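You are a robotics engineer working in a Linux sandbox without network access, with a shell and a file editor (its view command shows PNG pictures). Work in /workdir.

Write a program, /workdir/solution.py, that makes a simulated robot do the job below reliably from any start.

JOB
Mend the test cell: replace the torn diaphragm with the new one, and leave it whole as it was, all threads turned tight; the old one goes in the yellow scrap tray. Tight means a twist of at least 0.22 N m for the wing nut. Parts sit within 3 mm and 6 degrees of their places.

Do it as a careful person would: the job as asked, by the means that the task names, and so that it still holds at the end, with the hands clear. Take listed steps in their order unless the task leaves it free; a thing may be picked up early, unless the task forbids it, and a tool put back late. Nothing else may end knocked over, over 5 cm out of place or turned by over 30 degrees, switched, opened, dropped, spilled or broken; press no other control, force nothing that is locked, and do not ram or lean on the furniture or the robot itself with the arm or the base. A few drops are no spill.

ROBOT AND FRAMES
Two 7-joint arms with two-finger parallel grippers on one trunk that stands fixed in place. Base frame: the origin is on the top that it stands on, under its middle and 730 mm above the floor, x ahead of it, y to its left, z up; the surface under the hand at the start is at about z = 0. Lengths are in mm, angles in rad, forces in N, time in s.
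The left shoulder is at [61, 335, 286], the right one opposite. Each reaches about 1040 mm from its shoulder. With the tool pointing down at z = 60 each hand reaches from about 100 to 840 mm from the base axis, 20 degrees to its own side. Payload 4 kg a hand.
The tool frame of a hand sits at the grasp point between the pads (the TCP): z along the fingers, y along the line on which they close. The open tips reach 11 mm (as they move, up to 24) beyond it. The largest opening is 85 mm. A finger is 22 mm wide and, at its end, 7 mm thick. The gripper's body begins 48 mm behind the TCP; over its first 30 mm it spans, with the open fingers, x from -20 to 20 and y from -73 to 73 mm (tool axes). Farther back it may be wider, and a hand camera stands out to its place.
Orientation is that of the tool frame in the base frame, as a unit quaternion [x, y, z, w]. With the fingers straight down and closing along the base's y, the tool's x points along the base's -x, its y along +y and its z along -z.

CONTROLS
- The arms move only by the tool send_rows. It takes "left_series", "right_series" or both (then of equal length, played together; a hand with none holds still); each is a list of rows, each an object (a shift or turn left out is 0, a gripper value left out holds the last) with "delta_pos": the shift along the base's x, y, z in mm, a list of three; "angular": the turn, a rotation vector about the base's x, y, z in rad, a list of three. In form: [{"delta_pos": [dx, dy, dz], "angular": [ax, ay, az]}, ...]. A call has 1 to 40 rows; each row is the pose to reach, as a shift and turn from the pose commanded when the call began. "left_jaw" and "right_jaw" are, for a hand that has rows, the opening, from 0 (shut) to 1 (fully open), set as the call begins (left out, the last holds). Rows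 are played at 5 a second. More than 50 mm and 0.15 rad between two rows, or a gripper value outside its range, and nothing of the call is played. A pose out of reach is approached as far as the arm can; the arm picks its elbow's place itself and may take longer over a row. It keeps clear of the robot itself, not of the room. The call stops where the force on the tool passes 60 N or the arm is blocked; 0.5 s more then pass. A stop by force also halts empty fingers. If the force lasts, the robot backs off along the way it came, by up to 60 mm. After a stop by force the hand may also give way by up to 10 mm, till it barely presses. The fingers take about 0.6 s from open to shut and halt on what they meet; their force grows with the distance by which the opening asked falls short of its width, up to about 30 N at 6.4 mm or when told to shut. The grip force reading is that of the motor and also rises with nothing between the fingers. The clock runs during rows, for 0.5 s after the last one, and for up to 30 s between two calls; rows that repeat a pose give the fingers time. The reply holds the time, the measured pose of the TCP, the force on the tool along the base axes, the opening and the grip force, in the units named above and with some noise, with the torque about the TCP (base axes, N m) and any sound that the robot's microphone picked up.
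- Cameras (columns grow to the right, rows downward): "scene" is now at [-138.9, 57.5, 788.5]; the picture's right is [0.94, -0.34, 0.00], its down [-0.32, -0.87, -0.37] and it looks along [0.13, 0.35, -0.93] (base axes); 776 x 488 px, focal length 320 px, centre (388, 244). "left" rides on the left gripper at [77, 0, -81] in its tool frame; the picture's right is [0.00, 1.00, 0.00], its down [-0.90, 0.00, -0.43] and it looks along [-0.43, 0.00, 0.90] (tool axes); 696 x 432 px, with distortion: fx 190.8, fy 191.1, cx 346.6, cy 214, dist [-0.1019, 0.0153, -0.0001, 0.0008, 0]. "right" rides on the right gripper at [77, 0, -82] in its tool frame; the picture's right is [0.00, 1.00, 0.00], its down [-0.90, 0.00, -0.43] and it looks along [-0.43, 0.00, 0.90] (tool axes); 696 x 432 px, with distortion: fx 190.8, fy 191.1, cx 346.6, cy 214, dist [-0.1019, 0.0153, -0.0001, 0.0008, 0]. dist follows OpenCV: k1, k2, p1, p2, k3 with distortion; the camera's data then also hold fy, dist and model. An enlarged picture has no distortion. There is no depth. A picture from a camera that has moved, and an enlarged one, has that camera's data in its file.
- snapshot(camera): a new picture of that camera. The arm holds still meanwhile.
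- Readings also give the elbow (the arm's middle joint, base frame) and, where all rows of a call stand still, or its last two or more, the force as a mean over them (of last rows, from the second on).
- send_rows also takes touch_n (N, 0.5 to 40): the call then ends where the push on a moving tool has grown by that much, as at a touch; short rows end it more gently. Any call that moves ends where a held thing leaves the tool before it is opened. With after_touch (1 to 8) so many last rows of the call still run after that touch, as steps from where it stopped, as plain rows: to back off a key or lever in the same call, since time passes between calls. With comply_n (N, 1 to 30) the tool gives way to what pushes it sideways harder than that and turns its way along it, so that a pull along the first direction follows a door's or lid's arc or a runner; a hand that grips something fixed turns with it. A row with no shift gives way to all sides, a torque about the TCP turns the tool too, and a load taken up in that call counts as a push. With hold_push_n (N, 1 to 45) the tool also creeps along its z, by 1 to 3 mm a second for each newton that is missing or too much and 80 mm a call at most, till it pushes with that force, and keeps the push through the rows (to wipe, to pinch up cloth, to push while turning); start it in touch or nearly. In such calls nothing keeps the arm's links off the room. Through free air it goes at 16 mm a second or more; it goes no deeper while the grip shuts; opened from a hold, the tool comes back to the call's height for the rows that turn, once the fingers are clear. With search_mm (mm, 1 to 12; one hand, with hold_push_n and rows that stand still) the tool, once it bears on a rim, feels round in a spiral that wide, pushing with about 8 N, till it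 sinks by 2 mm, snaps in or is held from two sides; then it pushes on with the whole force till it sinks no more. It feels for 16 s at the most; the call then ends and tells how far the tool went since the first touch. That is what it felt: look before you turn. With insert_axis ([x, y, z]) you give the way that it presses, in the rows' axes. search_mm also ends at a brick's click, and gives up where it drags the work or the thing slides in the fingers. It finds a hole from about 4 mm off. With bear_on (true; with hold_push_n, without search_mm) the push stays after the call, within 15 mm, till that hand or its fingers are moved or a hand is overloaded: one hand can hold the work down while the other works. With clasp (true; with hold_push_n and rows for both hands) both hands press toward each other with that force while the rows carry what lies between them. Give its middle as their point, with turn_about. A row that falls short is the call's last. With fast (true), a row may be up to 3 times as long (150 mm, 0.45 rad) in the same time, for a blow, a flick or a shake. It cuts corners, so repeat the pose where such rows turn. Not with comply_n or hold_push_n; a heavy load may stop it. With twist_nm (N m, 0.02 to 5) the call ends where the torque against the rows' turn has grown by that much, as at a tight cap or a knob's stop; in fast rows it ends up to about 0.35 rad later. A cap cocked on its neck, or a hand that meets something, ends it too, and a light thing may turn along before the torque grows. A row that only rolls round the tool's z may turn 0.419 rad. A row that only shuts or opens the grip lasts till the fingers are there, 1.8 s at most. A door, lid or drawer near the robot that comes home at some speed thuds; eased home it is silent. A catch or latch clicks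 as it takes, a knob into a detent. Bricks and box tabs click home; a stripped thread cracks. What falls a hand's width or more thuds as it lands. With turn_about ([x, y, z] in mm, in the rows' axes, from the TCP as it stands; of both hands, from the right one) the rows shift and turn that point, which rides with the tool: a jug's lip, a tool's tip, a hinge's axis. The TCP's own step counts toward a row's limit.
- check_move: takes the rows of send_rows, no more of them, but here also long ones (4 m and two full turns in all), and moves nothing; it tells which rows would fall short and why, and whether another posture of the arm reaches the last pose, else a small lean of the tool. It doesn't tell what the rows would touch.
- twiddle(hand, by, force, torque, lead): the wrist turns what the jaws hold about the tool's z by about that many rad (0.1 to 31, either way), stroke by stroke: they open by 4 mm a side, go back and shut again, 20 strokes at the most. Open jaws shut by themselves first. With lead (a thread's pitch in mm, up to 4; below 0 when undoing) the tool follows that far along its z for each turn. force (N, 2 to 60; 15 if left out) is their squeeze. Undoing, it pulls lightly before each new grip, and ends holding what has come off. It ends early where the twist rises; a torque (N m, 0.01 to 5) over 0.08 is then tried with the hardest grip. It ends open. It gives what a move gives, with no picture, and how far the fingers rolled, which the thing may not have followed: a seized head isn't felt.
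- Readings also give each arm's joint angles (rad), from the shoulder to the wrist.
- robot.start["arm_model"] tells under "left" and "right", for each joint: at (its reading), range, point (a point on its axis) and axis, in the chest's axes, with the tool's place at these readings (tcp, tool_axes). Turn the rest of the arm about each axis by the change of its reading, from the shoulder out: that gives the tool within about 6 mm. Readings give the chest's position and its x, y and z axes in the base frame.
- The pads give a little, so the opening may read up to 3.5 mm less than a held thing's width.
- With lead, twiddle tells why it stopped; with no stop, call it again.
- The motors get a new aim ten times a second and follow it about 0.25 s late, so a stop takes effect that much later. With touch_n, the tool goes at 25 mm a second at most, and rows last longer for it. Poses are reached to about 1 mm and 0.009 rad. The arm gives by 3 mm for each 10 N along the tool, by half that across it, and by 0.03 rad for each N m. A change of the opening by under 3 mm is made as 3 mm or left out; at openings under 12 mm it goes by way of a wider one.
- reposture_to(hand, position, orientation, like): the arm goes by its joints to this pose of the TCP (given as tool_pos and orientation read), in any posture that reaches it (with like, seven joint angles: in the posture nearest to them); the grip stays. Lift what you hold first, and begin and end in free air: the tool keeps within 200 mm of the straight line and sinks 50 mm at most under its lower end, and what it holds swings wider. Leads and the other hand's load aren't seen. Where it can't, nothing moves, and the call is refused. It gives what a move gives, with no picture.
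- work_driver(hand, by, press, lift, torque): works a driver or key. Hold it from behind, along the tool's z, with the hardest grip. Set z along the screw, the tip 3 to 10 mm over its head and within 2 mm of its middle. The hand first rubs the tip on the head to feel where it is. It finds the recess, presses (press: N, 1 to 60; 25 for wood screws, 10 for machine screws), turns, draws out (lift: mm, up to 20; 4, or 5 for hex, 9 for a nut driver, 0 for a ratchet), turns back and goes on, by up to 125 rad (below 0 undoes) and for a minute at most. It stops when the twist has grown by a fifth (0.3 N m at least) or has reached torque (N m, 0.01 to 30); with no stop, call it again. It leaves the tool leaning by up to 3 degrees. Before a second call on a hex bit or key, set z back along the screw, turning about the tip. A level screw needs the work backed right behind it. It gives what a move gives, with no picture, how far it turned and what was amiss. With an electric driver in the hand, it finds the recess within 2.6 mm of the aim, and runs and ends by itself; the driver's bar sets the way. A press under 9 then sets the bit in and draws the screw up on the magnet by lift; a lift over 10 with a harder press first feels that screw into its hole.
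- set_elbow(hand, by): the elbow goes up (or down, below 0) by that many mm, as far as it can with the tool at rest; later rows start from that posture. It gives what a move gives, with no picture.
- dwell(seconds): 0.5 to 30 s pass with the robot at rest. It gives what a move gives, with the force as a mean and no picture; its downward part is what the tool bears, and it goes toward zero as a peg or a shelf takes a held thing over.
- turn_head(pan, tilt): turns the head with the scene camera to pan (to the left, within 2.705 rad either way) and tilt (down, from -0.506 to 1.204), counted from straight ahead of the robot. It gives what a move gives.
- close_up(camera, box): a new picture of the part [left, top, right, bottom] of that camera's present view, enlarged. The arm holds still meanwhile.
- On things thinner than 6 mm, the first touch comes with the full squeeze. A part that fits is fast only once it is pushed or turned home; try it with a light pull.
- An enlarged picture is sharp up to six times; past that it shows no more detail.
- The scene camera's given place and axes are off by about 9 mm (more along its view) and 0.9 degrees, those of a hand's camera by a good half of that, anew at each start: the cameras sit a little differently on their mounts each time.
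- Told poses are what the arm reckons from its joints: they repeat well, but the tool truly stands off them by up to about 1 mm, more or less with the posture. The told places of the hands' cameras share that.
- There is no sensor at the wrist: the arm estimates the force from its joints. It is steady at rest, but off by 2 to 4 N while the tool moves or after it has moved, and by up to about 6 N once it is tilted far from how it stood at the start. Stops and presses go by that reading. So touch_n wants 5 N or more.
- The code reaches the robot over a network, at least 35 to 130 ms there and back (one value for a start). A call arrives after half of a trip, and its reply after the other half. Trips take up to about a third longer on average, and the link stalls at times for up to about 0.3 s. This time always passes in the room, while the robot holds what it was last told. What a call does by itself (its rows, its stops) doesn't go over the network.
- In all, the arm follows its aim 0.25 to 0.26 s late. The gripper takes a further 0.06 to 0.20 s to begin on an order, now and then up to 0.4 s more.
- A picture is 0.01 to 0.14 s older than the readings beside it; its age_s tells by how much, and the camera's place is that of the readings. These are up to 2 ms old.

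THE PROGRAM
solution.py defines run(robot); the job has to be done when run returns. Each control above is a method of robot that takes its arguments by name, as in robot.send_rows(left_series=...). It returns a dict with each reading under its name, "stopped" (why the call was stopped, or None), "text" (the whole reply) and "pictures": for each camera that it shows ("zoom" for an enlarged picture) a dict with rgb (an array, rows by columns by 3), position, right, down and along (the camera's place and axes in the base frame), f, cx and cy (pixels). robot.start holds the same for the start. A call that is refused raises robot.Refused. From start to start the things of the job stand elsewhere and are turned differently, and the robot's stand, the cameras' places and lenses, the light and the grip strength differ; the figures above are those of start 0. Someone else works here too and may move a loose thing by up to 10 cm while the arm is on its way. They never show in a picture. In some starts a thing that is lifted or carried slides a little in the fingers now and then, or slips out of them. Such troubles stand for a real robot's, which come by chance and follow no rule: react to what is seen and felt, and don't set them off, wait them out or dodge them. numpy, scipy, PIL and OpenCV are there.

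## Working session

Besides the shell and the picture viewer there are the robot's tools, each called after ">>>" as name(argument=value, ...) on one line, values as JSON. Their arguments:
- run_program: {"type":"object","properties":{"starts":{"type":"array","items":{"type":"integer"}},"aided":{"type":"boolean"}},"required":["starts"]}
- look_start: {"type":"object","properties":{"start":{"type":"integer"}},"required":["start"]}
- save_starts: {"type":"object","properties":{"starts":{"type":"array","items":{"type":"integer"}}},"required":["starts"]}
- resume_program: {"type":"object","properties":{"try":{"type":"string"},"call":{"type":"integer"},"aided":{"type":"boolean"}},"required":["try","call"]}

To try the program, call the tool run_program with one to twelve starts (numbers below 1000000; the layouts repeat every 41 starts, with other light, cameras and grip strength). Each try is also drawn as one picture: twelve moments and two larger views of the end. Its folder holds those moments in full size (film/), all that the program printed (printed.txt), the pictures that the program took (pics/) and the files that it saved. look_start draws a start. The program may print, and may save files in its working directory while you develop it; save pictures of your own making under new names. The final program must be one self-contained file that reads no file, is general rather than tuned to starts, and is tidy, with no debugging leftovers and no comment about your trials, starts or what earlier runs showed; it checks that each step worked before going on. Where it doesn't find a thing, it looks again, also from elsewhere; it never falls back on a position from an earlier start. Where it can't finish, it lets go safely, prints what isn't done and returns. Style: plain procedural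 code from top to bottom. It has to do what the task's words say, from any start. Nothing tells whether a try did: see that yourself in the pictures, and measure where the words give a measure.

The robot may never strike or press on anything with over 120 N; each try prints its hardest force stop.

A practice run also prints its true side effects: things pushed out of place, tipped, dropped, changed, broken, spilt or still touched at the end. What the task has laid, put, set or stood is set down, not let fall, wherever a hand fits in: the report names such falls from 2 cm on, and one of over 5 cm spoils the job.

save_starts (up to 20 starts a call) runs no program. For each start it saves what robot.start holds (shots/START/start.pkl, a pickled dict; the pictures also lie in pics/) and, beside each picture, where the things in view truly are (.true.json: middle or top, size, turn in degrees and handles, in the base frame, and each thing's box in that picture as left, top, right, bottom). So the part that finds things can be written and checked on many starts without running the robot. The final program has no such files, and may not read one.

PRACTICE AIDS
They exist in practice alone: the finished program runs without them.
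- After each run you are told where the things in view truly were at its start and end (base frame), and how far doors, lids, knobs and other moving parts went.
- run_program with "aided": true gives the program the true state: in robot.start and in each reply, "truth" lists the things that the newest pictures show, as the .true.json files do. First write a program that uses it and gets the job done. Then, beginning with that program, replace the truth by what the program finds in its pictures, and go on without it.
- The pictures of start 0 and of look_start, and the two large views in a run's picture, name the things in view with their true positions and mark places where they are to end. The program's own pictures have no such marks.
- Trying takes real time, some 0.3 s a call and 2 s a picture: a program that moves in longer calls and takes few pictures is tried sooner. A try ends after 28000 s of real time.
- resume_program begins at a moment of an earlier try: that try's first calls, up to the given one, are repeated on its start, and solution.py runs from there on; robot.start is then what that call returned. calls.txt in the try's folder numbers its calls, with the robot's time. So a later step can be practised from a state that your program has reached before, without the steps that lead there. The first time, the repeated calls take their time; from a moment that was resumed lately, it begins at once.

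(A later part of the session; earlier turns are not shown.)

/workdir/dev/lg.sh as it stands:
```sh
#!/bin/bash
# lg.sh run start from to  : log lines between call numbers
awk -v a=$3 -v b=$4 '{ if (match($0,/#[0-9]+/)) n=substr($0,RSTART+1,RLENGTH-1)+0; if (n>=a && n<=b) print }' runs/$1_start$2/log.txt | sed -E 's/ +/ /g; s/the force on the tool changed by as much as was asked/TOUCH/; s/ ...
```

```bash
cd /workdir; ls runs | tail -30; dev/lg.sh 016 39 700 990 180 | head -330
```

```text
013_start16
013_start17
013_start2
013_start3
013_start35
013_start39
013_start4
013_start7
014_start1
014_start11
014_start15
014_start2
014_start8
014_start9
015_start0
015_start10
015_start35
015_start7
016_start0
016_start1
016_start10
016_start12
016_start15
016_start17
016_start2
016_start23
016_start3
016_start39
016_start4
016_start7
 #700 send1 t789 [ 342.1 -486.1 110.3] az-59.9 F [-1.8, 0.2, 0.0] Tz -0.08 o 30.8 e666 j3 -0.62 j7 -0.95 
 #701 send1 t790 [ 343.1 -485.6 110.3] az-59.9 F [-1.4, 0.5, 0.8] Tz -0.04 o 30.8 e666 j3 -0.62 j7 -0.95 
 #702 send20 t792 [ 342.3 -484.9 100.5] az-59.9 F [-1.1, 0.7, 1.7] Tz 0.01 o 30.8 e664 j3 -0.60 j7 -0.98 {'touch_n': 6} STOP 9 : TOUCH; the commanded pose now lies on the row's lin
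 #703 send14 t794 [ 342.5 -484.6 98.8] az-59.9 F [-0.6, 1.7, 2.6] Tz -0.05 o 30.8 e662 j3 -0.59 j7 -0.97 {'touch_n': 10} STOP 5 : TOUCH; the commanded pose now lies on the row's li
 #704 send1 t794 [ 342.8 -484.2 110.6] az-59.9 F [-1.2, 0.2, 0.4] Tz -0.1 o 30.8 e667 j3 -0.62 j7 -0.94 
 #705 send1 t795 [ 342.3 -484.7 110.3] az-59.9 F [-1.1, -0.1, 0.8] Tz -0.09 o 30.8 e668 j3 -0.62 j7 -0.95 
 #706 send1 t796 [ 342.2 -484.8 110.6] az-59.9 F [-0.6, 0.3, 0.7] Tz -0.09 o 30.8 e667 j3 -0.61 j7 -0.95 
 #707 send1 t797 [ 342.2 -484.7 110.2] az-59.7 F [-0.5, -0.8, 0.7] Tz -0.05 o 30.8 e667 j3 -0.62 j7 -0.94 
 #708 send1 t797 [ 342.2 -484.8 110.4] az-59.9 F [-0.5, -0.5, 0.9] Tz -0.06 o 30.8 e667 j3 -0.62 j7 -0.94 
 #709 send20 t800 [ 342.3 -483.8 98.7] az-59.9 F [-0.5, 1.0, 2.8] Tz -0.06 o 30.8 e663 j3 -0.59 j7 -0.97 {'touch_n': 6} STOP 10 : TOUCH; the commanded pose now lies on the row's li
 #710 send13 t802 [ 342.5 -483.6 98.6] az-59.9 F [-0.4, 1.2, 3.4] Tz -0.09 o 30.8 e663 j3 -0.58 j7 -0.97 {'touch_n': 10} STOP 5 : TOUCH; the commanded pose now lies on the row's li
 #711 send1 t802 [ 341.7 -483.8 110. ] az-59.9 F [-0.3, 0.4, 1.2] Tz -0.18 o 30.8 e668 j3 -0.61 j7 -0.93 
 #712 send1 t803 [ 342.4 -484.5 110.7] az-59.8 F [0.3, 0.5, 1.2] Tz -0.17 o 30.8 e669 j3 -0.61 j7 -0.94 
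 #713 send1 t804 [ 340.9 -484.1 110.7] az-59.9 F [-0.1, 0.0, 1.5] Tz -0.15 o 30.8 e668 j3 -0.61 j7 -0.94 
 #714 send1 t804 [ 341.6 -485. 110.5] az-59.9 F [-0.4, -0.4, 1.4] Tz -0.15 o 30.8 e668 j3 -0.61 j7 -0.94 
 #715 send1 t805 [ 341.2 -484.3 110.2] az-59.9 F [-0.5, 0.6, 0.8] Tz -0.15 o 30.8 e668 j3 -0.61 j7 -0.93 
 #716 send20 t808 [ 341.6 -483.7 98.7] az-59.9 F [-1.5, 0.7, 3.6] Tz -0.18 o 30.8 e664 j3 -0.58 j7 -0.95 {'touch_n': 6} STOP 10 : TOUCH; the commanded pose now lies on the row's li
 #717 send13 t809 [ 341.8 -484.3 98.5] az-59.9 F [-1.4, -0.6, 3.9] Tz -0.17 o 30.8 e663 j3 -0.58 j7 -0.95 {'touch_n': 10} STOP 5 : TOUCH; the commanded pose now lies on the row's l
 #718 send1 t810 [ 341.1 -484.4 110.4] az-59.9 F [-0.1, -0.8, 1.7] Tz -0.17 o 30.8 e668 j3 -0.60 j7 -0.92 
 #719 send1 t811 [ 341.3 -484.8 109.9] az-59.9 F [0.1, -0.6, 1.7] Tz -0.1 o 30.8 e669 j3 -0.59 j7 -0.94 
 #720 send1 t812 [ 341. -485. 110.9] az-59.9 F [-0.8, -0.7, 1.9] Tz -0.13 o 30.8 e668 j3 -0.59 j7 -0.93 
 #721 send1 t813 [ 341.1 -485.5 110.4] az-59.9 F [-0.2, -0.6, 1.3] Tz -0.12 o 30.8 e668 j3 -0.60 j7 -0.92 
 #722 send1 t813 [ 341. -485.4 110.1] az-59.9 F [-0.3, -0.7, 1.3] Tz -0.12 o 30.8 e668 j3 -0.60 j7 -0.92 
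 #723 send20 t816 [ 341.4 -484.6 98. ] az-59.9 F [-0.7, -0.5, 2.1] Tz 0.01 o 30.8 e664 j3 -0.56 j7 -0.95 {'touch_n': 6} STOP 11 : TOUCH; the commanded pose now lies on the row's li
 #724 send12 t818 [ 341.6 -484.6 97.7] az-59.9 F [-1.2, 0.3, 2.5] Tz 0.05 o 30.8 e664 j3 -0.56 j7 -0.95 {'touch_n': 10} STOP 5 : TOUCH; the commanded pose now lies on the row's lin
 #725 send1 t818 [ 340.8 -484.6 110.2] az-59.9 F [-1.4, -0.9, 1.1] Tz -0.09 o 30.8 e669 j3 -0.59 j7 -0.91 
 #726 send1 t819 [ 341.3 -485.7 110.3] az-59.9 F [-1.6, -0.1, 1.9] Tz -0.03 o 30.8 e668 j3 -0.58 j7 -0.92 
 #727 send20 t822 [ 341.8 -484.9 97.7] az-59.9 F [-1.5, -0.4, 1.4] Tz -0.05 o 30.8 e663 j3 -0.56 j7 -0.94 {'touch_n': 6} STOP 12 : TOUCH; the commanded pose now lies on the row's l
 #728 send12 t824 [ 341.6 -485.6 97. ] az-59.7 F [-1.7, -0.1, 0.8] Tz -0.09 o 30.8 e663 j3 -0.55 j7 -0.94 {'touch_n': 10} STOP 5 : TOUCH; the commanded pose now lies on the row's l
 #729 send1 t824 [ 341.6 -486.2 110.6] az-59.7 F [-1.2, -0.1, -0.6] Tz -0.16 o 30.8 e669 j3 -0.58 j7 -0.91 
 #730 send1 t825 [ 341.8 -486.2 110.1] az-59.8 F [-1.8, -0.3, -0.8] Tz -0.15 o 30.8 e669 j3 -0.58 j7 -0.90 
 #731 send1 t826 [ 343.2 -487.2 110.6] az-59.9 F [-1.2, -0.1, -0.4] Tz -0.13 o 30.8 e668 j3 -0.57 j7 -0.91 
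 #732 send1 t826 [ 342.6 -486. 110.4] az-59.7 F [-0.5, -0.3, -1.4] Tz -0.17 o 30.8 e669 j3 -0.58 j7 -0.90 
 #733 send1 t827 [ 343.2 -487.1 110.2] az-59.9 F [-1.4, -0.2, 0.0] Tz -0.2 o 30.8 e668 j3 -0.57 j7 -0.91 
 #734 send20 t830 [ 342.5 -486.2 97.1] az-59.8 F [-1.0, 0.4, 2.0] Tz -0.17 o 30.8 e663 j3 -0.54 j7 -0.94 {'touch_n': 6} STOP 11 : TOUCH; the commanded pose now lies on the row's li
 #735 send12 t832 [ 343.1 -486.5 95.8] az-59.9 F [-1.4, 0.1, 1.5] Tz -0.2 o 30.8 e663 j3 -0.54 j7 -0.94 {'touch_n': 10} STOP 6 : TOUCH; the commanded pose now lies on the row's lin
 #736 send1 t832 [ 342.1 -486.4 110.6] az-59.9 F [-0.3, -0.1, 1.9] Tz -0.22 o 30.8 e669 j3 -0.56 j7 -0.90 
 #737 send1 t833 [ 344. -486.5 110.7] az-59.9 F [-1.5, -0.4, 1.3] Tz -0.18 o 30.8 e669 j3 -0.57 j7 -0.90 
 #738 send1 t834 [ 343.5 -485.5 110.4] az-59.8 F [-1.3, -0.1, 1.7] Tz -0.16 o 30.8 e669 j3 -0.57 j7 -0.90 
 #739 send20 t838 [ 342.3 -484.9 86.5] az-59.9 F [-1.5, 0.7, 2.7] Tz 0.06 o 30.8 e660 j3 -0.51 j7 -0.94 {'touch_n': 6} STOP 18 : TOUCH; the commanded pose now lies on the row's lin
 < lower_onto ['spring'] #739 True cpu 0.3
 < bring ['spring', 'seat'] #739 [ 339.37 -481.35 45. ] checks 1 cpu 0.9
 > release ['spring'] #739
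 #740 send3 t840 [ 343. -485.4 86.9] az-59.8 F [-1.5, 0.9, 2.8] Tz 0.04 o 50.0 e660 j3 -0.51 j7 -0.94 
 #741 send1 t840 [ 342.8 -484.7 121.8] az-59.9 F [-0.6, -0.2, 2.7] Tz -0.17 o 50.0 e674 j3 -0.57 j7 -0.87 
 < locate ['spring'] #742 True q [0.63, 0.62, 0.5] at [ 339.39 -481.92 45. ] err [ 0.39 -0.92 -0. ] yaw -47.1 true -45.0 tilt 0/0.0 cpu 1.3
 < release ['spring'] #742 True cpu 1.3
 < carry ['spring', 'seat'] #742 False checks 3 cpu 3.5
 > carry ['spring cap', 'seat'] #742
 > pick ['spring cap', 'seat'] #742
 < plan_taking ['spring cap'] #744 ((-1.8303602144853626), (0.0)) checks 2 cpu 0.0
 #745 send6 t844 [ 426.8 -594.4 116.7] az-104.7 F [-0.3, 0.5, 2.7] Tz -0.15 o 50.0 e636 j3 -0.31 j7 -1.41 
 < locate ['spring cap'] #746 True q [0.78, 0.19, 0.19] at [ 426.02 -594.26 -0. ] err [ 0.02 -1.26 -0. ] yaw -75.1 true -75.0 tilt 0/0.0 cpu 0.3
 #747 send2 t845 [ 426.2 -594.9 52.2] az-105.0 F [0.6, 0.2, 1.2] Tz -0.08 o 50.0 e609 j3 -0.24 j7 -1.44 
 #748 send1 t846 [ 425.8 -593.5 50.6] az-105.0 F [0.7, 0.9, 1.3] Tz -0.09 o 50.0 e609 j3 -0.24 j7 -1.45 
 #749 send1 t846 [ 426.4 -594.7 52.2] az-105.1 F [-1.3, -0.7, 0.9] Tz -0.09 o 50.0 e610 j3 -0.25 j7 -1.44 
 #750 send1 t847 [ 426. -593.9 51.4] az-104.5 F [-1.6, -0.4, 2.1] Tz -0.06 o 50.0 e608 j3 -0.25 j7 -1.43 
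 #751 send5 t849 [ 425.4 -594.9 28.9] az-105.0 F [-1.2, 1.5, 0.6] Tz -0.13 o 50.0 e597 j3 -0.23 j7 -1.44 {'touch_n': 12} 
 #752 send1 t850 [ 426.2 -594.3 30.4] az-105.1 F [-1.5, 0.9, 0.3] Tz -0.12 o 50.0 e598 j3 -0.22 j7 -1.45 
 #753 send1 t850 [ 426.4 -594.2 29. ] az-104.5 F [-1.2, 0.5, 0.8] Tz -0.07 o 50.0 e596 j3 -0.23 j7 -1.44 
 #754 send1 t851 [ 425.7 -594.7 29.5] az-105.0 F [-0.8, -0.2, 1.6] Tz 0.01 o 50.0 e598 j3 -0.23 j7 -1.44 
 #755 send3 t852 [ 425.3 -594.3 29.2] az-105.0 F [-1.9, 0.0, 2.2] Tz 0.0 o 31.6 e597 j3 -0.23 j7 -1.44 
 #756 send2 t854 [ 425.5 -593.9 118.1] az-105.0 F [-2.3, -0.4, 1.9] Tz -0.1 o 31.6 e638 j3 -0.31 j7 -1.41 
 < pick ['spring cap', 'seat'] #756 True checks 2 cpu 0.4
 > bring ['spring cap', 'seat'] #756
 #758 send1 t854 [ 425.9 -594.5 134.5] az-105.0 F [-1.6, -0.1, 1.0] Tz -0.15 o 31.6 e644 j3 -0.32 j7 -1.40 
 #759 send6 t856 [ 338.7 -481.6 133.7] az-59.7 F [-1.5, 0.8, 0.7] Tz -0.04 o 31.6 e681 j3 -0.59 j7 -0.86 
 < look_in_hand ['spring cap'] #760 True q [0.5, 0.71, 0.71] at [ 0.05 0.31 27.55] err [ 0.32 -0.62 1.15] yaw -29.9 true -30.0 tilt 1/0.3 cpu 0.3
 > lower_onto ['spring cap'] #760
 #761 send1 t857 [ 339.1 -481. 106.1] az-59.8 F [-1.0, 1.5, 1.9] Tz -0.02 o 31.6 e671 j3 -0.53 j7 -0.92 
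 #762 send1 t858 [ 340.4 -481.4 107.1] az-59.9 F [-0.8, 1.6, 2.7] Tz -0.11 o 31.6 e671 j3 -0.53 j7 -0.92 
 #763 send1 t859 [ 339.3 -482. 107.1] az-59.9 F [-0.5, 1.8, 2.0] Tz -0.1 o 31.6 e672 j3 -0.53 j7 -0.92 
 #764 send1 t860 [ 340.3 -481.1 105.7] az-59.9 F [-0.2, 1.2, 1.6] Tz -0.05 o 31.6 e670 j3 -0.53 j7 -0.91 
 #765 send9 t862 [ 340.3 -481. 98.8] az-59.7 F [-0.4, 0.7, 4.3] Tz -0.07 o 31.6 e668 j3 -0.52 j7 -0.93 {'touch_n': 6} STOP 8 : TOUCH; the commanded pose now lies on the row's line,
 < lower_onto ['spring cap'] #765 True cpu 0.0
 < bring ['spring cap', 'seat'] #765 [ 339.37 -481.35 70. ] checks 1 cpu 0.3
 > release ['spring cap'] #765
 #766 send3 t863 [ 340.3 -481. 98.8] az-59.7 F [-0.2, 0.7, 3.8] Tz -0.06 o 50.4 e668 j3 -0.52 j7 -0.93 
 #767 send1 t864 [ 340. -481.3 134. ] az-59.8 F [-1.0, -0.2, 1.7] Tz -0.12 o 50.4 e681 j3 -0.57 j7 -0.84 
 < locate ['spring cap'] #768 True q [0.83, 0.25, 0.22] at [ 339.52 -480.57 70. ] err [-0.48 -0.57 0. ] yaw -29.9 true -30.0 tilt 0/0.0 cpu 0.2
 < release ['spring cap'] #768 True cpu 0.2
 < carry ['spring cap', 'seat'] #768 False checks 3 cpu 0.9
 > carry ['cover', 'seat'] #768
 > pick ['cover', 'seat'] #768
 < plan_taking ['cover'] #770 ((-1.3067614388870628), (0.0)) checks 2 cpu 0.0
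 #771 send1 t865 [ 340. -481.3 137.7] az-59.8 F [-1.0, -0.5, 0.6] Tz -0.09 o 50.4 e682 j3 -0.58 j7 -0.84 
 #772 send4 t866 [ 367.6 -651.5 137.7] az-74.8 F [-1.2, 1.2, 3.0] Tz -0.12 o 65.2 e643 j3 -0.44 j7 -0.78 
 < locate ['cover'] #773 True q [0.72, 0.42, 0.43] at [ 368.07 -650.54 0. ] err [ 0.07 -0.54 0. ] yaw -45.1 true -45.0 tilt 0/0.0 cpu 1.1
 #774 send2 t868 [ 368.9 -649.4 60.5] az-74.9 F [-0.2, -0.5, 3.2] Tz -0.19 o 65.2 e612 j3 -0.36 j7 -0.82 
 #775 send1 t869 [ 368.4 -650.7 62. ] az-74.9 F [0.2, -0.5, 2.4] Tz -0.19 o 65.2 e613 j3 -0.37 j7 -0.82 
 #776 send1 t870 [ 367.4 -651.3 61.3] az-74.9 F [-1.1, -0.3, 2.3] Tz -0.21 o 65.2 e612 j3 -0.36 j7 -0.83 
 #777 send1 t871 [ 367.9 -649.8 60.9] az-74.9 F [-1.1, -0.8, 2.9] Tz -0.21 o 65.2 e614 j3 -0.35 j7 -0.84 
 #778 send5 t872 [ 368.9 -650.7 38.3] az-74.7 F [-2.0, -1.5, 2.0] Tz -0.11 o 65.2 e600 j3 -0.33 j7 -0.84 {'touch_n': 12} 
 #779 send1 t873 [ 367.5 -650.6 39.3] az-74.9 F [-1.2, -2.1, 1.8] Tz -0.14 o 65.2 e602 j3 -0.34 j7 -0.84 
 #780 send1 t874 [ 368.4 -649.7 39.4] az-74.8 F [-1.0, -2.1, 2.4] Tz -0.14 o 65.2 e601 j3 -0.34 j7 -0.84 
 #781 send1 t874 [ 367.5 -651. 38.3] az-75.3 F [-1.7, -2.1, 2.5] Tz -0.13 o 65.2 e601 j3 -0.33 j7 -0.84 
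 #782 send3 t876 [ 368. -651.2 38.8] az-75.3 F [-1.6, -2.2, 2.6] Tz -0.14 o 44.0 e601 j3 -0.33 j7 -0.84 
 #783 send3 t877 [ 367.7 -650.9 137.8] az-75.3 F [-1.5, -0.4, -3.2] Tz -0.11 o 44.0 e644 j3 -0.43 j7 -0.77 
 < pick ['cover', 'seat'] #783 True checks 2 cpu 1.1
 > bring ['cover', 'seat'] #783
 #785 send4 t879 [ 339.1 -482. 138.6] az-74.9 F [-1.9, -1.6, -2.4] Tz 0.03 o 44.0 e686 j3 -0.49 j7 -1.06 
 < look_in_hand ['cover'] #786 True q [0.49, 0.54, 0.48] at [-0.53 0.25 38.78] err [-0.27 -0.61 -0.18] yaw -44.6 true -45.0 tilt 0/0.4 cpu 0.7
 > lower_onto ['cover'] #786
 #787 send1 t880 [ 340.4 -481.3 127.9] az-75.0 F [-1.8, -1.0, -1.6] Tz 0.14 o 44.0 e682 j3 -0.47 j7 -1.07 
 #788 send1 t881 [ 339.1 -482.8 129. ] az-75.0 F [-1.3, -1.4, -1.8] Tz 0.05 o 44.0 e682 j3 -0.48 j7 -1.07 
 #789 send1 t882 [ 340.6 -481.8 128.8] az-75.3 F [-1.9, -1.5, -1.1] Tz 0.04 o 44.0 e682 j3 -0.47 j7 -1.08 
 #790 send1 t883 [ 338.9 -481.3 129.1] az-75.5 F [-1.9, -0.9, -0.8] Tz -0.01 o 44.0 e683 j3 -0.47 j7 -1.08 
 #791 send29 t889 [ 338.8 -481.6 91.7] az-75.3 F [0.3, 0.4, 0.6] Tz -0.12 o 44.0 e669 j3 -0.41 j7 -1.16 {'touch_n': 6} STOP 29 : TOUCH; the commanded pose now lies on the row's lin
 < lower_onto ['cover'] #791 True cpu 0.0
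 < bring ['cover', 'seat'] #791 [ 339.37 -481.35 53. ] checks 1 cpu 0.7
 > release ['cover'] #791
 #792 send3 t891 [ 338.8 -481.6 91.7] az-75.3 F [-0.2, 0.2, 2.9] Tz -0.14 o 65.6 e669 j3 -0.41 j7 -1.16 
 #793 send2 t892 [ 339.3 -481.2 137.9] az-75.3 F [-0.4, 1.6, 1.7] Tz -0.04 o 65.6 e686 j3 -0.48 j7 -1.06 
 < locate ['cover'] #794 True q [0.6, 0.41, 0.34] at [ 338.51 -481.59 53. ] err [-0.49 -0.59 0. ] yaw -45.3 true -45.0 tilt 0/0.0 cpu 1.0
 < release ['cover'] #794 True cpu 1.0
 < carry ['cover', 'seat'] #794 False checks 3 cpu 2.8
 > start_thread ['first wing nut'] #794
 > pick ['first wing nut', 'on_stud'] #794
 < plan_taking ['first wing nut'] #796 ((-0.7629104624822887), (0.0)) checks 2 cpu 0.0
 #797 send1 t894 [ 339.9 -481.7 142.2] az-75.3 F [-0.3, 1.5, 1.0] Tz -0.06 o 65.6 e687 j3 -0.48 j7 -1.05 
 #798 send5 t895 [ 354. -383.2 141.7] az-43.4 F [-1.0, -1.0, 0.8] Tz -0.06 o 36.4 e687 j3 -0.68 j7 -0.91 
 < locate ['first wing nut'] #799 True q [0.57, 0.48, 0.4] at [ 354.77 -384.03 -0. ] err [-0.23 -1.03 -0. ] yaw -43.6 true -45.0 tilt 0/0.0 cpu 0.7
 #800 send2 t897 [ 354.9 -383.7 59.3] az-43.7 F [0.0, -0.5, 3.5] Tz 0.01 o 36.4 e653 j3 -0.45 j7 -1.12 
 #801 send1 t898 [ 355.2 -384.8 60.6] az-43.7 F [0.5, -0.3, 3.3] Tz -0.07 o 36.4 e655 j3 -0.44 j7 -1.13 
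 #802 send1 t898 [ 354.8 -383.6 59.8] az-43.1 F [0.4, -0.4, 3.2] Tz -0.08 o 36.4 e654 j3 -0.45 j7 -1.11 
 #803 send1 t899 [ 355.1 -384. 60.8] az-43.7 F [0.8, 1.7, 3.0] Tz -0.04 o 36.4 e655 j3 -0.44 j7 -1.12 
 #804 send5 t901 [ 354.4 -384.2 37.1] az-43.7 F [-0.2, 0.3, 2.2] Tz -0.03 o 36.4 e642 j3 -0.35 j7 -1.18 {'touch_n': 12} 
 #805 send1 t902 [ 354.5 -384.1 38.2] az-43.7 F [0.1, 0.4, 2.9] Tz -0.09 o 36.4 e643 j3 -0.35 j7 -1.18 
 #806 send1 t902 [ 354.5 -384. 38.2] az-43.7 F [0.1, 0.4, 2.9] Tz -0.09 o 36.4 e643 j3 -0.35 j7 -1.18 
 #807 send1 t903 [ 355.5 -384.2 38.2] az-43.2 F [-0.2, 0.4, 3.0] Tz -0.09 o 36.4 e642 j3 -0.36 j7 -1.17 
 #808 send3 t905 [ 355.5 -384.3 38.1] az-43.2 F [-0.2, 0.3, 3.2] Tz -0.1 o 8.0 e642 j3 -0.36 j7 -1.17 
 #809 send3 t906 [ 355.9 -384.2 142.7] az-43.1 F [-0.2, 0.1, -0.4] Tz -0.18 o 8.0 e686 j3 -0.69 j7 -0.90 
 < pick ['first wing nut', 'on_stud'] #809 True checks 2 cpu 0.7
 > bring ['first wing nut', 'on_stud'] #809
 #811 send12 t909 [ 290.6 -433.3 141. ] az45.8 F [-0.4, -1.2, 1.8] Tz -0.03 o 8.0 e678 j3 -1.20 j7 0.59 
 < look_in_hand ['first wing nut'] #812 True q [0.53, 0.56, 0.61] at [-2.13 0.18 38.65] err [-0.58 -1.02 -0.64] yaw 46.0 true 46.0 tilt 0/1.2 cpu 0.2
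 > lower_onto ['first wing nut'] #812
 #813 send1 t910 [ 292.5 -431.1 111.7] az45.6 F [-2.6, 0.8, 1.1] Tz -0.08 o 8.0 e668 j3 -1.07 j7 0.48 
 #814 send1 t911 [ 291.3 -431.9 111.8] az46.2 F [-2.0, 1.1, 0.8] Tz -0.1 o 8.0 e668 j3 -1.08 j7 0.50 
 #815 send1 t911 [ 292.1 -432.8 111.7] az46.1 F [-1.9, 0.9, 0.6] Tz -0.09 o 8.0 e667 j3 -1.07 j7 0.50 
 #816 send1 t912 [ 293.1 -432.3 111.9] az45.7 F [-1.8, 1.7, 0.7] Tz -0.08 o 8.0 e667 j3 -1.06 j7 0.49 
 #817 send7 t914 [ 292.1 -432.2 106.3] az45.6 F [-1.6, 1.3, 2.5] Tz -0.11 o 8.0 e666 j3 -1.04 j7 0.47 {'touch_n': 6} STOP 6 : TOUCH; the commanded pose now lies on the row's line, 
< truncated lines 173-214 >
...F [-0.3, 0.2, 1.4] Tz -0.09 o 36.0 e598 j3 0.09 j7 -0.40 {'touch_n': 12} 
 #853 send1 t997 [ 467.3 -569.1 37.8] az-59.1 F [-0.3, -0.4, 1.0] Tz -0.1 o 36.0 e597 j3 0.10 j7 -0.41 
 #854 send1 t998 [ 467.1 -569.2 37.7] az-59.1 F [-0.3, -0.2, 1.0] Tz -0.1 o 36.0 e597 j3 0.10 j7 -0.41 
 #855 send1 t999 [ 467.8 -568.5 38.6] az-59.1 F [-0.6, 0.1, 0.4] Tz -0.12 o 36.0 e599 j3 0.09 j7 -0.41 
 #856 send3 t1000 [ 467.8 -568.5 38.5] az-59.1 F [-0.5, 0.3, 0.4] Tz -0.11 o 8.0 e599 j3 0.09 j7 -0.41 
 #857 send3 t1001 [ 467.9 -569.1 142.5] az-59.1 F [-0.6, -0.2, 2.0] Tz -0.15 o 8.0 e643 j3 0.13 j7 -0.43 
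 < pick ['second wing nut', 'on_stud'] #857 True checks 2 cpu 0.7
 > bring ['second wing nut', 'on_stud'] #857
 #859 send13 t1005 [ 386.6 -529.5 141.8] az39.0 F [-1.0, -0.4, 1.4] Tz -0.15 o 8.0 e670 j3 -0.35 j7 1.04 
 < look_in_hand ['second wing nut'] #860 True q [0.53, 0.54, 0.51] at [-0.53 0.07 38.49] err [ 0.26 -0.66 0.31] yaw 40.3 true 39.0 tilt 0/0.2 cpu 0.3
 > lower_onto ['second wing nut'] #860
 #861 send2 t1006 [ 388.1 -528.4 111.1] az38.3 F [-1.4, -0.2, -0.7] Tz -0.17 o 8.0 e660 j3 -0.33 j7 0.99 
 #862 send1 t1007 [ 387.8 -529.6 112. ] az38.9 F [-0.2, -0.7, 0.3] Tz -0.27 o 8.0 e660 j3 -0.33 j7 1.01 
 #863 send1 t1007 [ 387.3 -528.8 110.8] az38.9 F [-0.5, -0.6, 1.5] Tz -0.27 o 8.0 e660 j3 -0.33 j7 1.01 
 #864 send1 t1008 [ 387.9 -529.7 112. ] az38.4 F [-0.4, -0.6, 0.8] Tz -0.27 o 8.0 e659 j3 -0.33 j7 1.00 
 #865 send8 t1010 [ 387.9 -529.1 106.7] az38.4 F [-0.8, -0.4, 1.8] Tz -0.16 o 8.0 e657 j3 -0.32 j7 1.00 {'touch_n': 6} STOP 7 : TOUCH; the commanded pose now lies on the row's line
 < lower_onto ['second wing nut'] #865 True cpu 0.0
 < bring ['second wing nut', 'on_stud'] #865 [ 387.63 -529.4 68. ] checks 1 cpu 0.3
 #866 send8 t1013 [ 387.2 -528.9 106.1] az-141.5 F [-5.0, 1.6, 4.0] Tz -0.09 o 8.0 e548 j3 1.40 j7 -0.92 {'twist_nm': 0.5} 
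 #867 send3 t1014 [ 387.2 -528.9 106.1] az-141.5 F [-3.2, 1.0, -3.6] Tz -0.15 o 8.0 e549 j3 1.40 j7 -0.92 
 #868 send1 t1015 [ 387.2 -529. 106. ] az-141.5 F [-4.5, 2.2, 3.7] Tz -0.14 o 8.0 e549 j3 1.40 j7 -0.92 
 < comes_off [] #868 False cpu 0.0
 < start_thread ['second wing nut'] #868 False checks 3 cpu 1.0
 > run_down ['second wing nut'] #868
 #869 send10 t1019 [ 388.6 -529.4 104.1] az38.9 F [-2.5, -1.0, 0.5] Tz -0.07 o 46.0 e620 j3 -0.90 j7 0.55 
 #870 send1 t1020 [ 387.3 -529.5 105.2] az38.2 F [-2.3, -0.3, 0.6] Tz -0.13 o 46.0 e622 j3 -0.89 j7 0.55 
 #871 send11 t1023 [ 387.8 -528.5 104.5] az-141.5 F [-5.6, 0.5, 0.6] Tz -0.15 o 8.0 e549 j3 1.39 j7 -0.92 {'twist_nm': 0.45} 
 #872 send10 t1027 [ 388.2 -531.3 105.5] az39.3 F [-0.6, 0.4, 0.1] Tz -0.18 o 46.0 e621 j3 -0.90 j7 0.56 
 #873 send1 t1028 [ 386.2 -529. 104.2] az38.1 F [0.8, 0.2, 0.7] Tz -0.12 o 46.0 e622 j3 -0.89 j7 0.55 
 #874 send11 t1031 [ 388.2 -528.4 103.7] az-141.2 F [0.8, 0.5, -0.7] Tz -0.01 o 8.0 e549 j3 1.39 j7 -0.92 {'twist_nm': 0.45} 
 #875 send10 t1035 [ 386.7 -530.5 104. ] az38.6 F [-1.7, -1.1, 1.7] Tz -0.03 o 46.0 e621 j3 -0.90 j7 0.55 
 #876 send11 t1039 [ 388.3 -528. 103.3] az-141.4 F [0.8, 2.4, 1.2] Tz -0.09 o 8.0 e549 j3 1.39 j7 -0.91 {'twist_nm': 0.45} 
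 #877 send10 t1042 [ 385.7 -531.7 103.5] az38.9 F [-1.2, -1.1, 1.4] Tz -0.18 o 46.0 e620 j3 -0.91 j7 0.55 
 #878 send1 t1043 [ 387.2 -529. 103.5] az38.6 F [-1.3, -2.1, 0.9] Tz -0.14 o 46.0 e620 j3 -0.90 j7 0.54 
 #879 send11 t1048 [ 387.7 -528.5 103. ] az-141.5 F [1.9, 1.8, 1.5] Tz -0.2 o 8.0 e549 j3 1.39 j7 -0.91 {'twist_nm': 0.45} 
 #880 send10 t1052 [ 386.7 -529.1 102.6] az38.4 F [-1.1, -0.5, 0.1] Tz -0.06 o 46.0 e620 j3 -0.90 j7 0.53 
 #881 send11 t1056 [ 388.1 -528.5 102.2] az-140.8 F [2.3, 3.6, 1.4] Tz -0.11 o 8.0 e550 j3 1.38 j7 -0.91 {'twist_nm': 0.45} 
 #882 send10 t1061 [ 385.9 -530.4 102.1] az38.8 F [-1.9, 0.2, 0.4] Tz -0.08 o 46.0 e619 j3 -0.90 j7 0.54 
 #883 send1 t1061 [ 388.7 -529. 102.1] az39.3 F [-1.7, 0.3, 0.3] Tz -0.04 o 46.0 e618 j3 -0.91 j7 0.54 
 #884 send11 t1065 [ 386.9 -529.4 101.6] az-141.9 F [-8.4, -1.2, 2.1] Tz -0.23 o 8.0 e549 j3 1.38 j7 -0.93 {'twist_nm': 0.45} 
 #885 send10 t1070 [ 389.4 -529.9 101.8] az38.8 F [-1.8, 0.0, 1.5] Tz 0.0 o 46.0 e617 j3 -0.91 j7 0.53 
 #886 send1 t1070 [ 386.9 -528.8 101.3] az37.8 F [-1.2, -1.0, 2.0] Tz -0.04 o 46.0 e619 j3 -0.90 j7 0.52 
 #887 send11 t1074 [ 387.8 -528.4 101.2] az-141.5 F [-5.5, -2.5, 1.7] Tz -0.08 o 8.0 e550 j3 1.37 j7 -0.92 {'twist_nm': 0.45} 
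 #888 send10 t1077 [ 387.1 -530.6 100.9] az38.9 F [-0.7, -0.9, 2.0] Tz -0.17 o 46.0 e618 j3 -0.91 j7 0.53 
 #889 send11 t1082 [ 388.1 -528.3 100.1] az-141.5 F [-4.7, 2.8, 2.2] Tz 0.07 o 8.0 e550 j3 1.37 j7 -0.92 {'twist_nm': 0.45} 
 #890 send10 t1086 [ 387. -531.4 100.5] az38.5 F [-1.6, -0.5, 1.2] Tz -0.1 o 46.0 e617 j3 -0.91 j7 0.52 
 #891 send1 t1087 [ 387. -528.7 100.3] az38.3 F [-2.1, 0.2, 1.7] Tz -0.11 o 46.0 e618 j3 -0.91 j7 0.52 
 #892 send11 t1091 [ 387.4 -528.7 99.7] az-141.4 F [-0.9, -1.8, 0.9] Tz -0.06 o 8.0 e550 j3 1.37 j7 -0.92 {'twist_nm': 0.45} 
 #893 send10 t1094 [ 387.5 -530.2 99.9] az38.8 F [-2.4, -1.2, -1.7] Tz 0.02 o 46.0 e616 j3 -0.91 j7 0.53 
 #894 send11 t1098 [ 388. -528.4 99.2] az-141.7 F [-5.8, 3.7, 2.0] Tz 0.0 o 8.0 e551 j3 1.36 j7 -0.92 {'twist_nm': 0.45} 
 #895 send10 t1102 [ 386.7 -531. 99.5] az38.6 F [-1.1, -0.1, 1.3] Tz -0.02 o 46.0 e616 j3 -0.92 j7 0.52 
 #896 send1 t1103 [ 387.8 -528.9 99.2] az38.6 F [-1.1, 0.1, 1.4] Tz -0.07 o 46.0 e615 j3 -0.91 j7 0.51 
 #897 send11 t1107 [ 387.3 -529. 98.5] az-142.1 F [-5.4, -2.1, 1.6] Tz -0.1 o 8.0 e550 j3 1.36 j7 -0.93 {'twist_nm': 0.45} 
 #898 send10 t1111 [ 388.2 -530. 98.1] az38.7 F [-0.5, -1.1, 0.5] Tz -0.15 o 46.0 e615 j3 -0.92 j7 0.51 
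 #899 send11 t1115 [ 387.7 -529.5 97.9] az-82.0 F [-2.0, -1.7, 2.0] Tz -0.14 o 8.0 e646 j3 0.64 j7 -0.40 {'twist_nm': 0.45} STOP 10 : the torque grew by the amount asked
 > feels_tight ['second wing nut'] #899
 #900 send2 t1116 [ 387.7 -529.7 97.9] az-83.8 F [-0.6, -0.7, 2.5] Tz 0.08 o 8.0 e646 j3 0.65 j7 -0.42 
 #901 send2 t1117 [ 387.7 -529.7 97.9] az-85.4 F [-0.2, 0.1, 2.3] Tz 0.16 o 8.0 e646 j3 0.65 j7 -0.44 
 #902 send2 t1118 [ 387.7 -529.7 97.9] az-87.3 F [-0.6, 0.4, 2.6] Tz 0.22 o 8.4 e645 j3 0.66 j7 -0.47 
 #903 send2 t1119 [ 387.7 -529.7 97.9] az-89.5 F [0.2, -0.1, 1.4] Tz 0.26 o 8.4 e644 j3 0.67 j7 -0.50 
 #904 send2 t1120 [ 387.6 -529.7 97.9] az-91.5 F [0.1, 0.3, 0.8] Tz 0.23 o 8.4 e644 j3 0.68 j7 -0.52 
 #905 send2 t1120 [ 387.7 -529.6 97.9] az-93.4 F [-1.1, 0.5, 0.3] Tz 0.32 o 8.4 e643 j3 0.69 j7 -0.55 
 #906 send2 t1122 [ 387.7 -529.6 97.9] az-95.5 F [-1.8, 0.8, 0.4] Tz 0.36 o 8.4 e642 j3 0.70 j7 -0.59 
 #907 send2 t1122 [ 387.6 -529.6 97.9] az-97.4 F [-2.6, 0.5, 0.1] Tz 0.32 o 8.4 e642 j3 0.71 j7 -0.61 
 #908 send2 t1123 [ 387.7 -529.6 97.9] az-99.4 F [-1.9, 0.4, 0.4] Tz 0.39 o 8.4 e641 j3 0.72 j7 -0.64 
 #909 send2 t1124 [ 387.6 -529.6 97.9] az-101.3 F [-1.3, -0.6, 0.7] Tz 0.37 o 8.4 e641 j3 0.73 j7 -0.67 
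 < feels_tight ['second wing nut'] #909 False cpu 0.0
 #910 send2 t1125 [ 387.5 -529.4 98. ] az-110.4 F [0.5, -1.8, 1.3] Tz 0.03 o 8.0 e632 j3 0.85 j7 -0.73 {'twist_nm': 0.45} STOP 2 : the torque grew by the amount asked
 > feels_tight ['second wing nut'] #910
 #911 send2 t1126 [ 387.5 -529.4 98. ] az-112.2 F [0.5, -1.9, 0.6] Tz 0.04 o 8.0 e631 j3 0.86 j7 -0.76 
 #912 send2 t1127 [ 387.6 -529.5 98.1] az-113.6 F [-1.4, -2.4, 0.5] Tz 0.19 o 8.0 e631 j3 0.86 j7 -0.78 
 #913 send2 t1128 [ 387.6 -529.4 98.1] az-115.6 F [-0.9, -1.5, 0.1] Tz 0.4 o 8.4 e630 j3 0.87 j7 -0.81 
 #914 send2 t1129 [ 387.5 -529.4 98.1] az-117.5 F [-0.8, -1.9, 0.8] Tz 0.56 o 8.4 e629 j3 0.88 j7 -0.83 
 #915 send2 t1130 [ 387.6 -529.4 98.1] az-119.3 F [-0.4, -0.8, -0.1] Tz 0.6 o 8.4 e628 j3 0.89 j7 -0.86 
 #916 send2 t1131 [ 387.6 -529.4 98.1] az-121.4 F [0.2, 0.4, 1.5] Tz 0.56 o 8.4 e627 j3 0.90 j7 -0.89 
 #917 send2 t1132 [ 387.6 -529.4 98.1] az-123.4 F [-1.1, -0.2, 0.3] Tz 0.53 o 8.8 e626 j3 0.91 j7 -0.92 
 < feels_tight ['second wing nut'] #917 True cpu 0.0
 < run_down ['second wing nut'] #917 False {'second wing nut': (59.93763195439635)} cpu 0.3
 #918 send3 t1134 [ 387.6 -529.7 98.1] az-124.5 F [-1.6, 0.1, 0.5] Tz -0.15 o 36.4 e626 j3 0.92 j7 -0.93 
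 #919 send1 t1134 [ 387.3 -529.6 141.3] az-124.5 F [-2.4, -0.7, 0.3] Tz -0.15 o 36.4 e645 j3 1.00 j7 -1.02 
 > reach_nut ['first wing nut'] #919
 #920 send11 t1137 [ 290.8 -432.7 142.5] az-43.8 F [-0.2, -1.1, -0.5] Tz -0.15 o 36.4 e700 j3 0.72 j7 -0.14 
 < locate ['first wing nut'] #921 True q [0.65, 0.52, 0.37] at [ 291.28 -433.15 62.37] err [ 0.28 -0.15 -0.63] yaw -131.6 true -132.0 tilt 0/0.0 cpu 0.6
 #922 send12 t1141 [ 291.8 -433.7 141.8] az-132.2 F [-1.3, 0.2, 1.0] Tz -0.09 o 36.4 e694 j3 1.09 j7 -1.46 
 #923 send1 t1142 [ 290.7 -433. 122.5] az-131.2 F [-1.6, 0.1, 2.1] Tz -0.04 o 36.4 e687 j3 1.02 j7 -1.35 
 #924 send1 t1142 [ 290.9 -433.9 122.6] az-131.7 F [-2.0, 0.5, 1.1] Tz -0.07 o 36.4 e688 j3 1.02 j7 -1.34 
 #925 send1 t1143 [ 291.6 -432.2 122.8] az-131.7 F [-1.6, -0.3, 1.1] Tz -0.07 o 36.4 e687 j3 1.02 j7 -1.36 
 #926 send1 t1144 [ 291. -434. 121.4] az-131.2 F [-2.1, -1.1, 1.8] Tz -0.13 o 36.4 e687 j3 1.01 j7 -1.33 
 #927 send5 t1146 [ 291. -433.4 100.9] az-131.6 F [-2.3, 1.1, 3.3] Tz 0.02 o 36.4 e678 j3 0.93 j7 -1.25 {'touch_n': 12} 
 < reach_nut ['first wing nut'] #927 False cpu 0.6
 > run_down ['first wing nut'] #927
 #928 send10 t1149 [ 291.7 -433.8 100.4] az48.7 F [-2.1, 0.9, -0.3] Tz -0.11 o 46.4 e608 j3 -1.36 j7 0.14 
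 #929 send11 t1154 [ 291.5 -432.1 99.5] az-89.8 F [-3.1, -0.5, 3.2] Tz -0.28 o 8.0 e691 j3 -0.14 j7 -1.24 {'twist_nm': 0.45} STOP 10 : the torque grew by the amount asked
 > feels_tight ['first wing nut'] #929
 #930 send2 t1155 [ 291.6 -432.1 99.5] az-91.5 F [-2.9, -1.7, 6.6] Tz -0.19 o 8.0 e691 j3 -0.13 j7 -1.26 
 #931 send2 t1156 [ 291.6 -432.1 99.5] az-93.5 F [-2.4, -1.6, 1.4] Tz -0.16 o 8.0 e691 j3 -0.12 j7 -1.28 
 #932 send2 t1157 [ 291.6 -432.1 99.5] az-95.4 F [-1.8, -1.5, 1.9] Tz -0.14 o 8.0 e691 j3 -0.11 j7 -1.31 
 #933 send2 t1158 [ 291.7 -432.1 99.5] az-97.5 F [-2.6, -1.4, 2.0] Tz -0.11 o 8.0 e691 j3 -0.10 j7 -1.34 
 #934 send2 t1158 [ 291.6 -432.1 99.5] az-99.7 F [-3.2, -0.7, 5.2] Tz -0.1 o 8.0 e691 j3 -0.09 j7 -1.37 
 #935 send2 t1159 [ 291.7 -432.1 99.5] az-101.6 F [-2.5, -0.9, 4.1] Tz -0.15 o 8.0 e691 j3 -0.08 j7 -1.40 
 #936 send2 t1160 [ 291.7 -432.2 99.5] az-103.1 F [-3.7, -0.3, 4.8] Tz 0.11 o 8.0 e691 j3 -0.07 j7 -1.41 
 #937 send2 t1161 [ 291.9 -432.1 99.5] az-105.5 F [-1.2, -2.1, 2.7] Tz -0.09 o 8.0 e691 j3 -0.06 j7 -1.46 
 #938 send2 t1162 [ 291.9 -432.1 99.5] az-107.4 F [-0.3, -0.3, 1.7] Tz 0.0 o 8.0 e691 j3 -0.05 j7 -1.48 
 #939 send2 t1163 [ 291.9 -432.1 99.5] az-109.4 F [0.3, -1.9, 1.5] Tz -0.12 o 8.0 e691 j3 -0.04 j7 -1.51 
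 < feels_tight ['first wing nut'] #939 False cpu 0.1
 #940 send2 t1164 [ 291.9 -432. 99.7] az-121.2 F [-0.6, -1.6, 3.7] Tz -0.21 o 8.0 e691 j3 0.03 j7 -1.66 {'twist_nm': 0.45} STOP 2 : the torque grew by the amount asked
 > feels_tight ['first wing nut'] #940
 #941 send2 t1165 [ 291.9 -432.1 99.7] az-123.0 F [-1.3, -2.4, 2.6] Tz -0.26 o 8.0 e691 j3 0.04 j7 -1.69 
 #942 send2 t1166 [ 292. -432.1 99.7] az-125.0 F [-0.9, -1.0, 0.9] Tz -0.17 o 8.0 e691 j3 0.05 j7 -1.71 
 #943 send2 t1167 [ 292. -432.2 99.7] az-126.8 F [-0.9, -1.0, 1.0] Tz -0.07 o 8.0 e691 j3 0.06 j7 -1.74 
 #944 send2 t1168 [ 292. -432.2 99.7] az-128.8 F [-1.1, -0.8, 2.7] Tz -0.01 o 8.0 e691 j3 0.07 j7 -1.76 
 #945 send2 t1169 [ 292. -432.3 99.7] az-130.7 F [-1.5, -0.9, 1.1] Tz -0.07 o 8.0 e691 j3 0.07 j7 -1.78 
 #946 send2 t1170 [ 292.1 -432.2 99.7] az-132.8 F [-2.2, -1.8, 1.2] Tz -0.12 o 8.0 e691 j3 0.09 j7 -1.82 
 #947 send2 t1171 [ 292.1 -432.2 99.7] az-135.0 F [-1.1, -1.0, 4.5] Tz -0.07 o 8.0 e691 j3 0.10 j7 -1.85 
 #948 send2 t1172 [ 292.1 -432.3 99.7] az-137.1 F [-1.9, 0.1, 3.1] Tz -0.17 o 8.0 e691 j3 0.11 j7 -1.88 
 #949 send2 t1173 [ 292.1 -432.3 99.7] az-139.0 F [-1.5, 1.0, 1.3] Tz -0.27 o 8.0 e691 j3 0.12 j7 -1.91 
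 #950 send2 t1174 [ 292.1 -432.2 99.7] az-140.7 F [-2.3, -0.7, 1.3] Tz -0.1 o 8.0 e691 j3 0.13 j7 -1.94 
 < feels_tight ['first wing nut'] #950 False cpu 0.0
 #951 send10 t1178 [ 291.1 -433.2 99.4] az39.2 F [-0.7, 0.4, 0.9] Tz -0.15 o 46.0 e612 j3 -1.34 j7 -0.02 
 #952 send11 t1180 [ 291.2 -433.2 99.2] az3.0 F [-1.6, -0.6, 2.5] Tz -0.31 o 8.0 e664 j3 -0.99 j7 -0.31 {'twist_nm': 0.45} STOP 5 : the torque grew by the amount asked
 > feels_tight ['first wing nut'] #952
 #953 send2 t1181 [ 291.3 -433.3 99.2] az1.9 F [-1.1, -1.5, 1.6] Tz -0.01 o 8.0 e664 j3 -0.98 j7 -0.32 
 #954 send2 t1182 [ 291.3 -433.3 99.2] az0.2 F [-1.1, -1.0, 3.3] Tz 0.22 o 8.4 e665 j3 -0.97 j7 -0.34 
 #955 send2 t1183 [ 291.3 -433.3 99.2] az-1.9 F [-1.1, -0.6, 1.5] Tz 0.22 o 8.0 e666 j3 -0.96 j7 -0.36 
 #956 send2 t1184 [ 291.3 -433.3 99.2] az-3.9 F [-0.3, -0.4, 1.0] Tz 0.2 o 8.4 e666 j3 -0.95 j7 -0.39 
 #957 send2 t1185 [ 291.3 -433.3 99.2] az-5.8 F [-0.5, -0.6, 1.3] Tz 0.2 o 8.4 e667 j3 -0.94 j7 -0.41 
 #958 send2 t1186 [ 291.3 -433.2 99.2] az-7.9 F [-0.4, -0.4, 0.7] Tz 0.37 o 8.4 e668 j3 -0.93 j7 -0.44 
 #959 send2 t1187 [ 291.3 -433.2 99.2] az-9.8 F [-0.5, -1.1, 1.0] Tz 0.3 o 8.4 e669 j3 -0.92 j7 -0.46 
 #960 send2 t1188 [ 291.4 -433.3 99.2] az-11.8 F [-1.5, -2.3, 1.2] Tz 0.29 o 8.4 e670 j3 -0.91 j7 -0.48 
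 #961 send2 t1189 [ 291.4 -433.2 99.1] az-13.6 F [-2.2, -2.7, 4.7] Tz 0.4 o 8.4 e671 j3 -0.90 j7 -0.51 
 #962 send2 t1190 [ 291.4 -433.2 99.1] az-15.7 F [-1.1, -1.5, 1.0] Tz 0.43 o 8.4 e671 j3 -0.88 j7 -0.54 
 < feels_tight ['first wing nut'] #962 False cpu 0.1
 #963 send6 t1192 [ 291.6 -431.6 99.2] az-106.2 F [-0.5, -1.3, 1.7] Tz 0.5 o 11.2 e690 j3 0.25 j7 -1.26 {'twist_nm': 0.45} STOP 6 : the torque grew by the amount asked
 > feels_tight ['first wing nut'] #963
 #964 send2 t1193 [ 291.6 -431.5 99.2] az-108.2 F [-1.1, -1.8, 0.6] Tz 0.6 o 11.6 e690 j3 0.26 j7 -1.29 
 < feels_tight ['first wing nut'] #964 True cpu 0.0
 < run_down ['first wing nut'] #964 False {'second wing nut': (59.93763195439635), 'first wing nut': (61.20332361483996)} cpu 0.2
 #965 send3 t1194 [ 291.6 -431.6 99.2] az-109.8 F [-0.6, -0.3, 0.6] Tz -0.1 o 36.4 e690 j3 0.27 j7 -1.31 
 #966 send1 t1195 [ 291.3 -432.8 142.4] az-109.8 F [-1.2, -0.7, 0.4] Tz -0.13 o 36.4 e702 j3 0.32 j7 -1.40 
 < locate ['first wing nut'] #967 True q [0.61, 0.5, 0.57] at [ 291.83 -433.31 61. ] err [ 0.83 -0.31 -1. ] yaw -97.8 true -99.0 tilt 0/0.0 cpu 0.6
 > reach_nut ['second wing nut'] #967
 #968 send8 t1198 [ 387.9 -528.6 141.5] az-51.1 F [0.2, -0.1, 1.6] Tz -0.13 o 36.4 e674 j3 0.12 j7 -0.28 
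 < locate ['second wing nut'] #969 True q [0.66, 0.41, 0.28] at [ 387.93 -530.2 61. ] err [-0.07 -1.2 1. ] yaw -122.5 true -123.0 tilt 0/0.0 cpu 0.7
 #970 send10 t1202 [ 387.7 -529.6 141.8] az-122.5 F [-1.6, -1.2, 1.0] Tz -0.09 o 36.4 e670 j3 0.45 j7 -1.34 
 #971 send1 t1202 [ 387.3 -529.6 121.2] az-122.6 F [-3.0, -0.3, 0.8] Tz 0.02 o 36.4 e663 j3 0.43 j7 -1.31 
 #972 send1 t1203 [ 387.9 -529.1 121.4] az-122.5 F [-2.7, 0.1, 1.0] Tz 0.0 o 36.4 e663 j3 0.43 j7 -1.31 
 #973 send1 t1204 [ 387.6 -529.6 120.5] az-122.6 F [-2.5, 0.2, 0.6] Tz 0.0 o 36.4 e663 j3 0.43 j7 -1.31 
```

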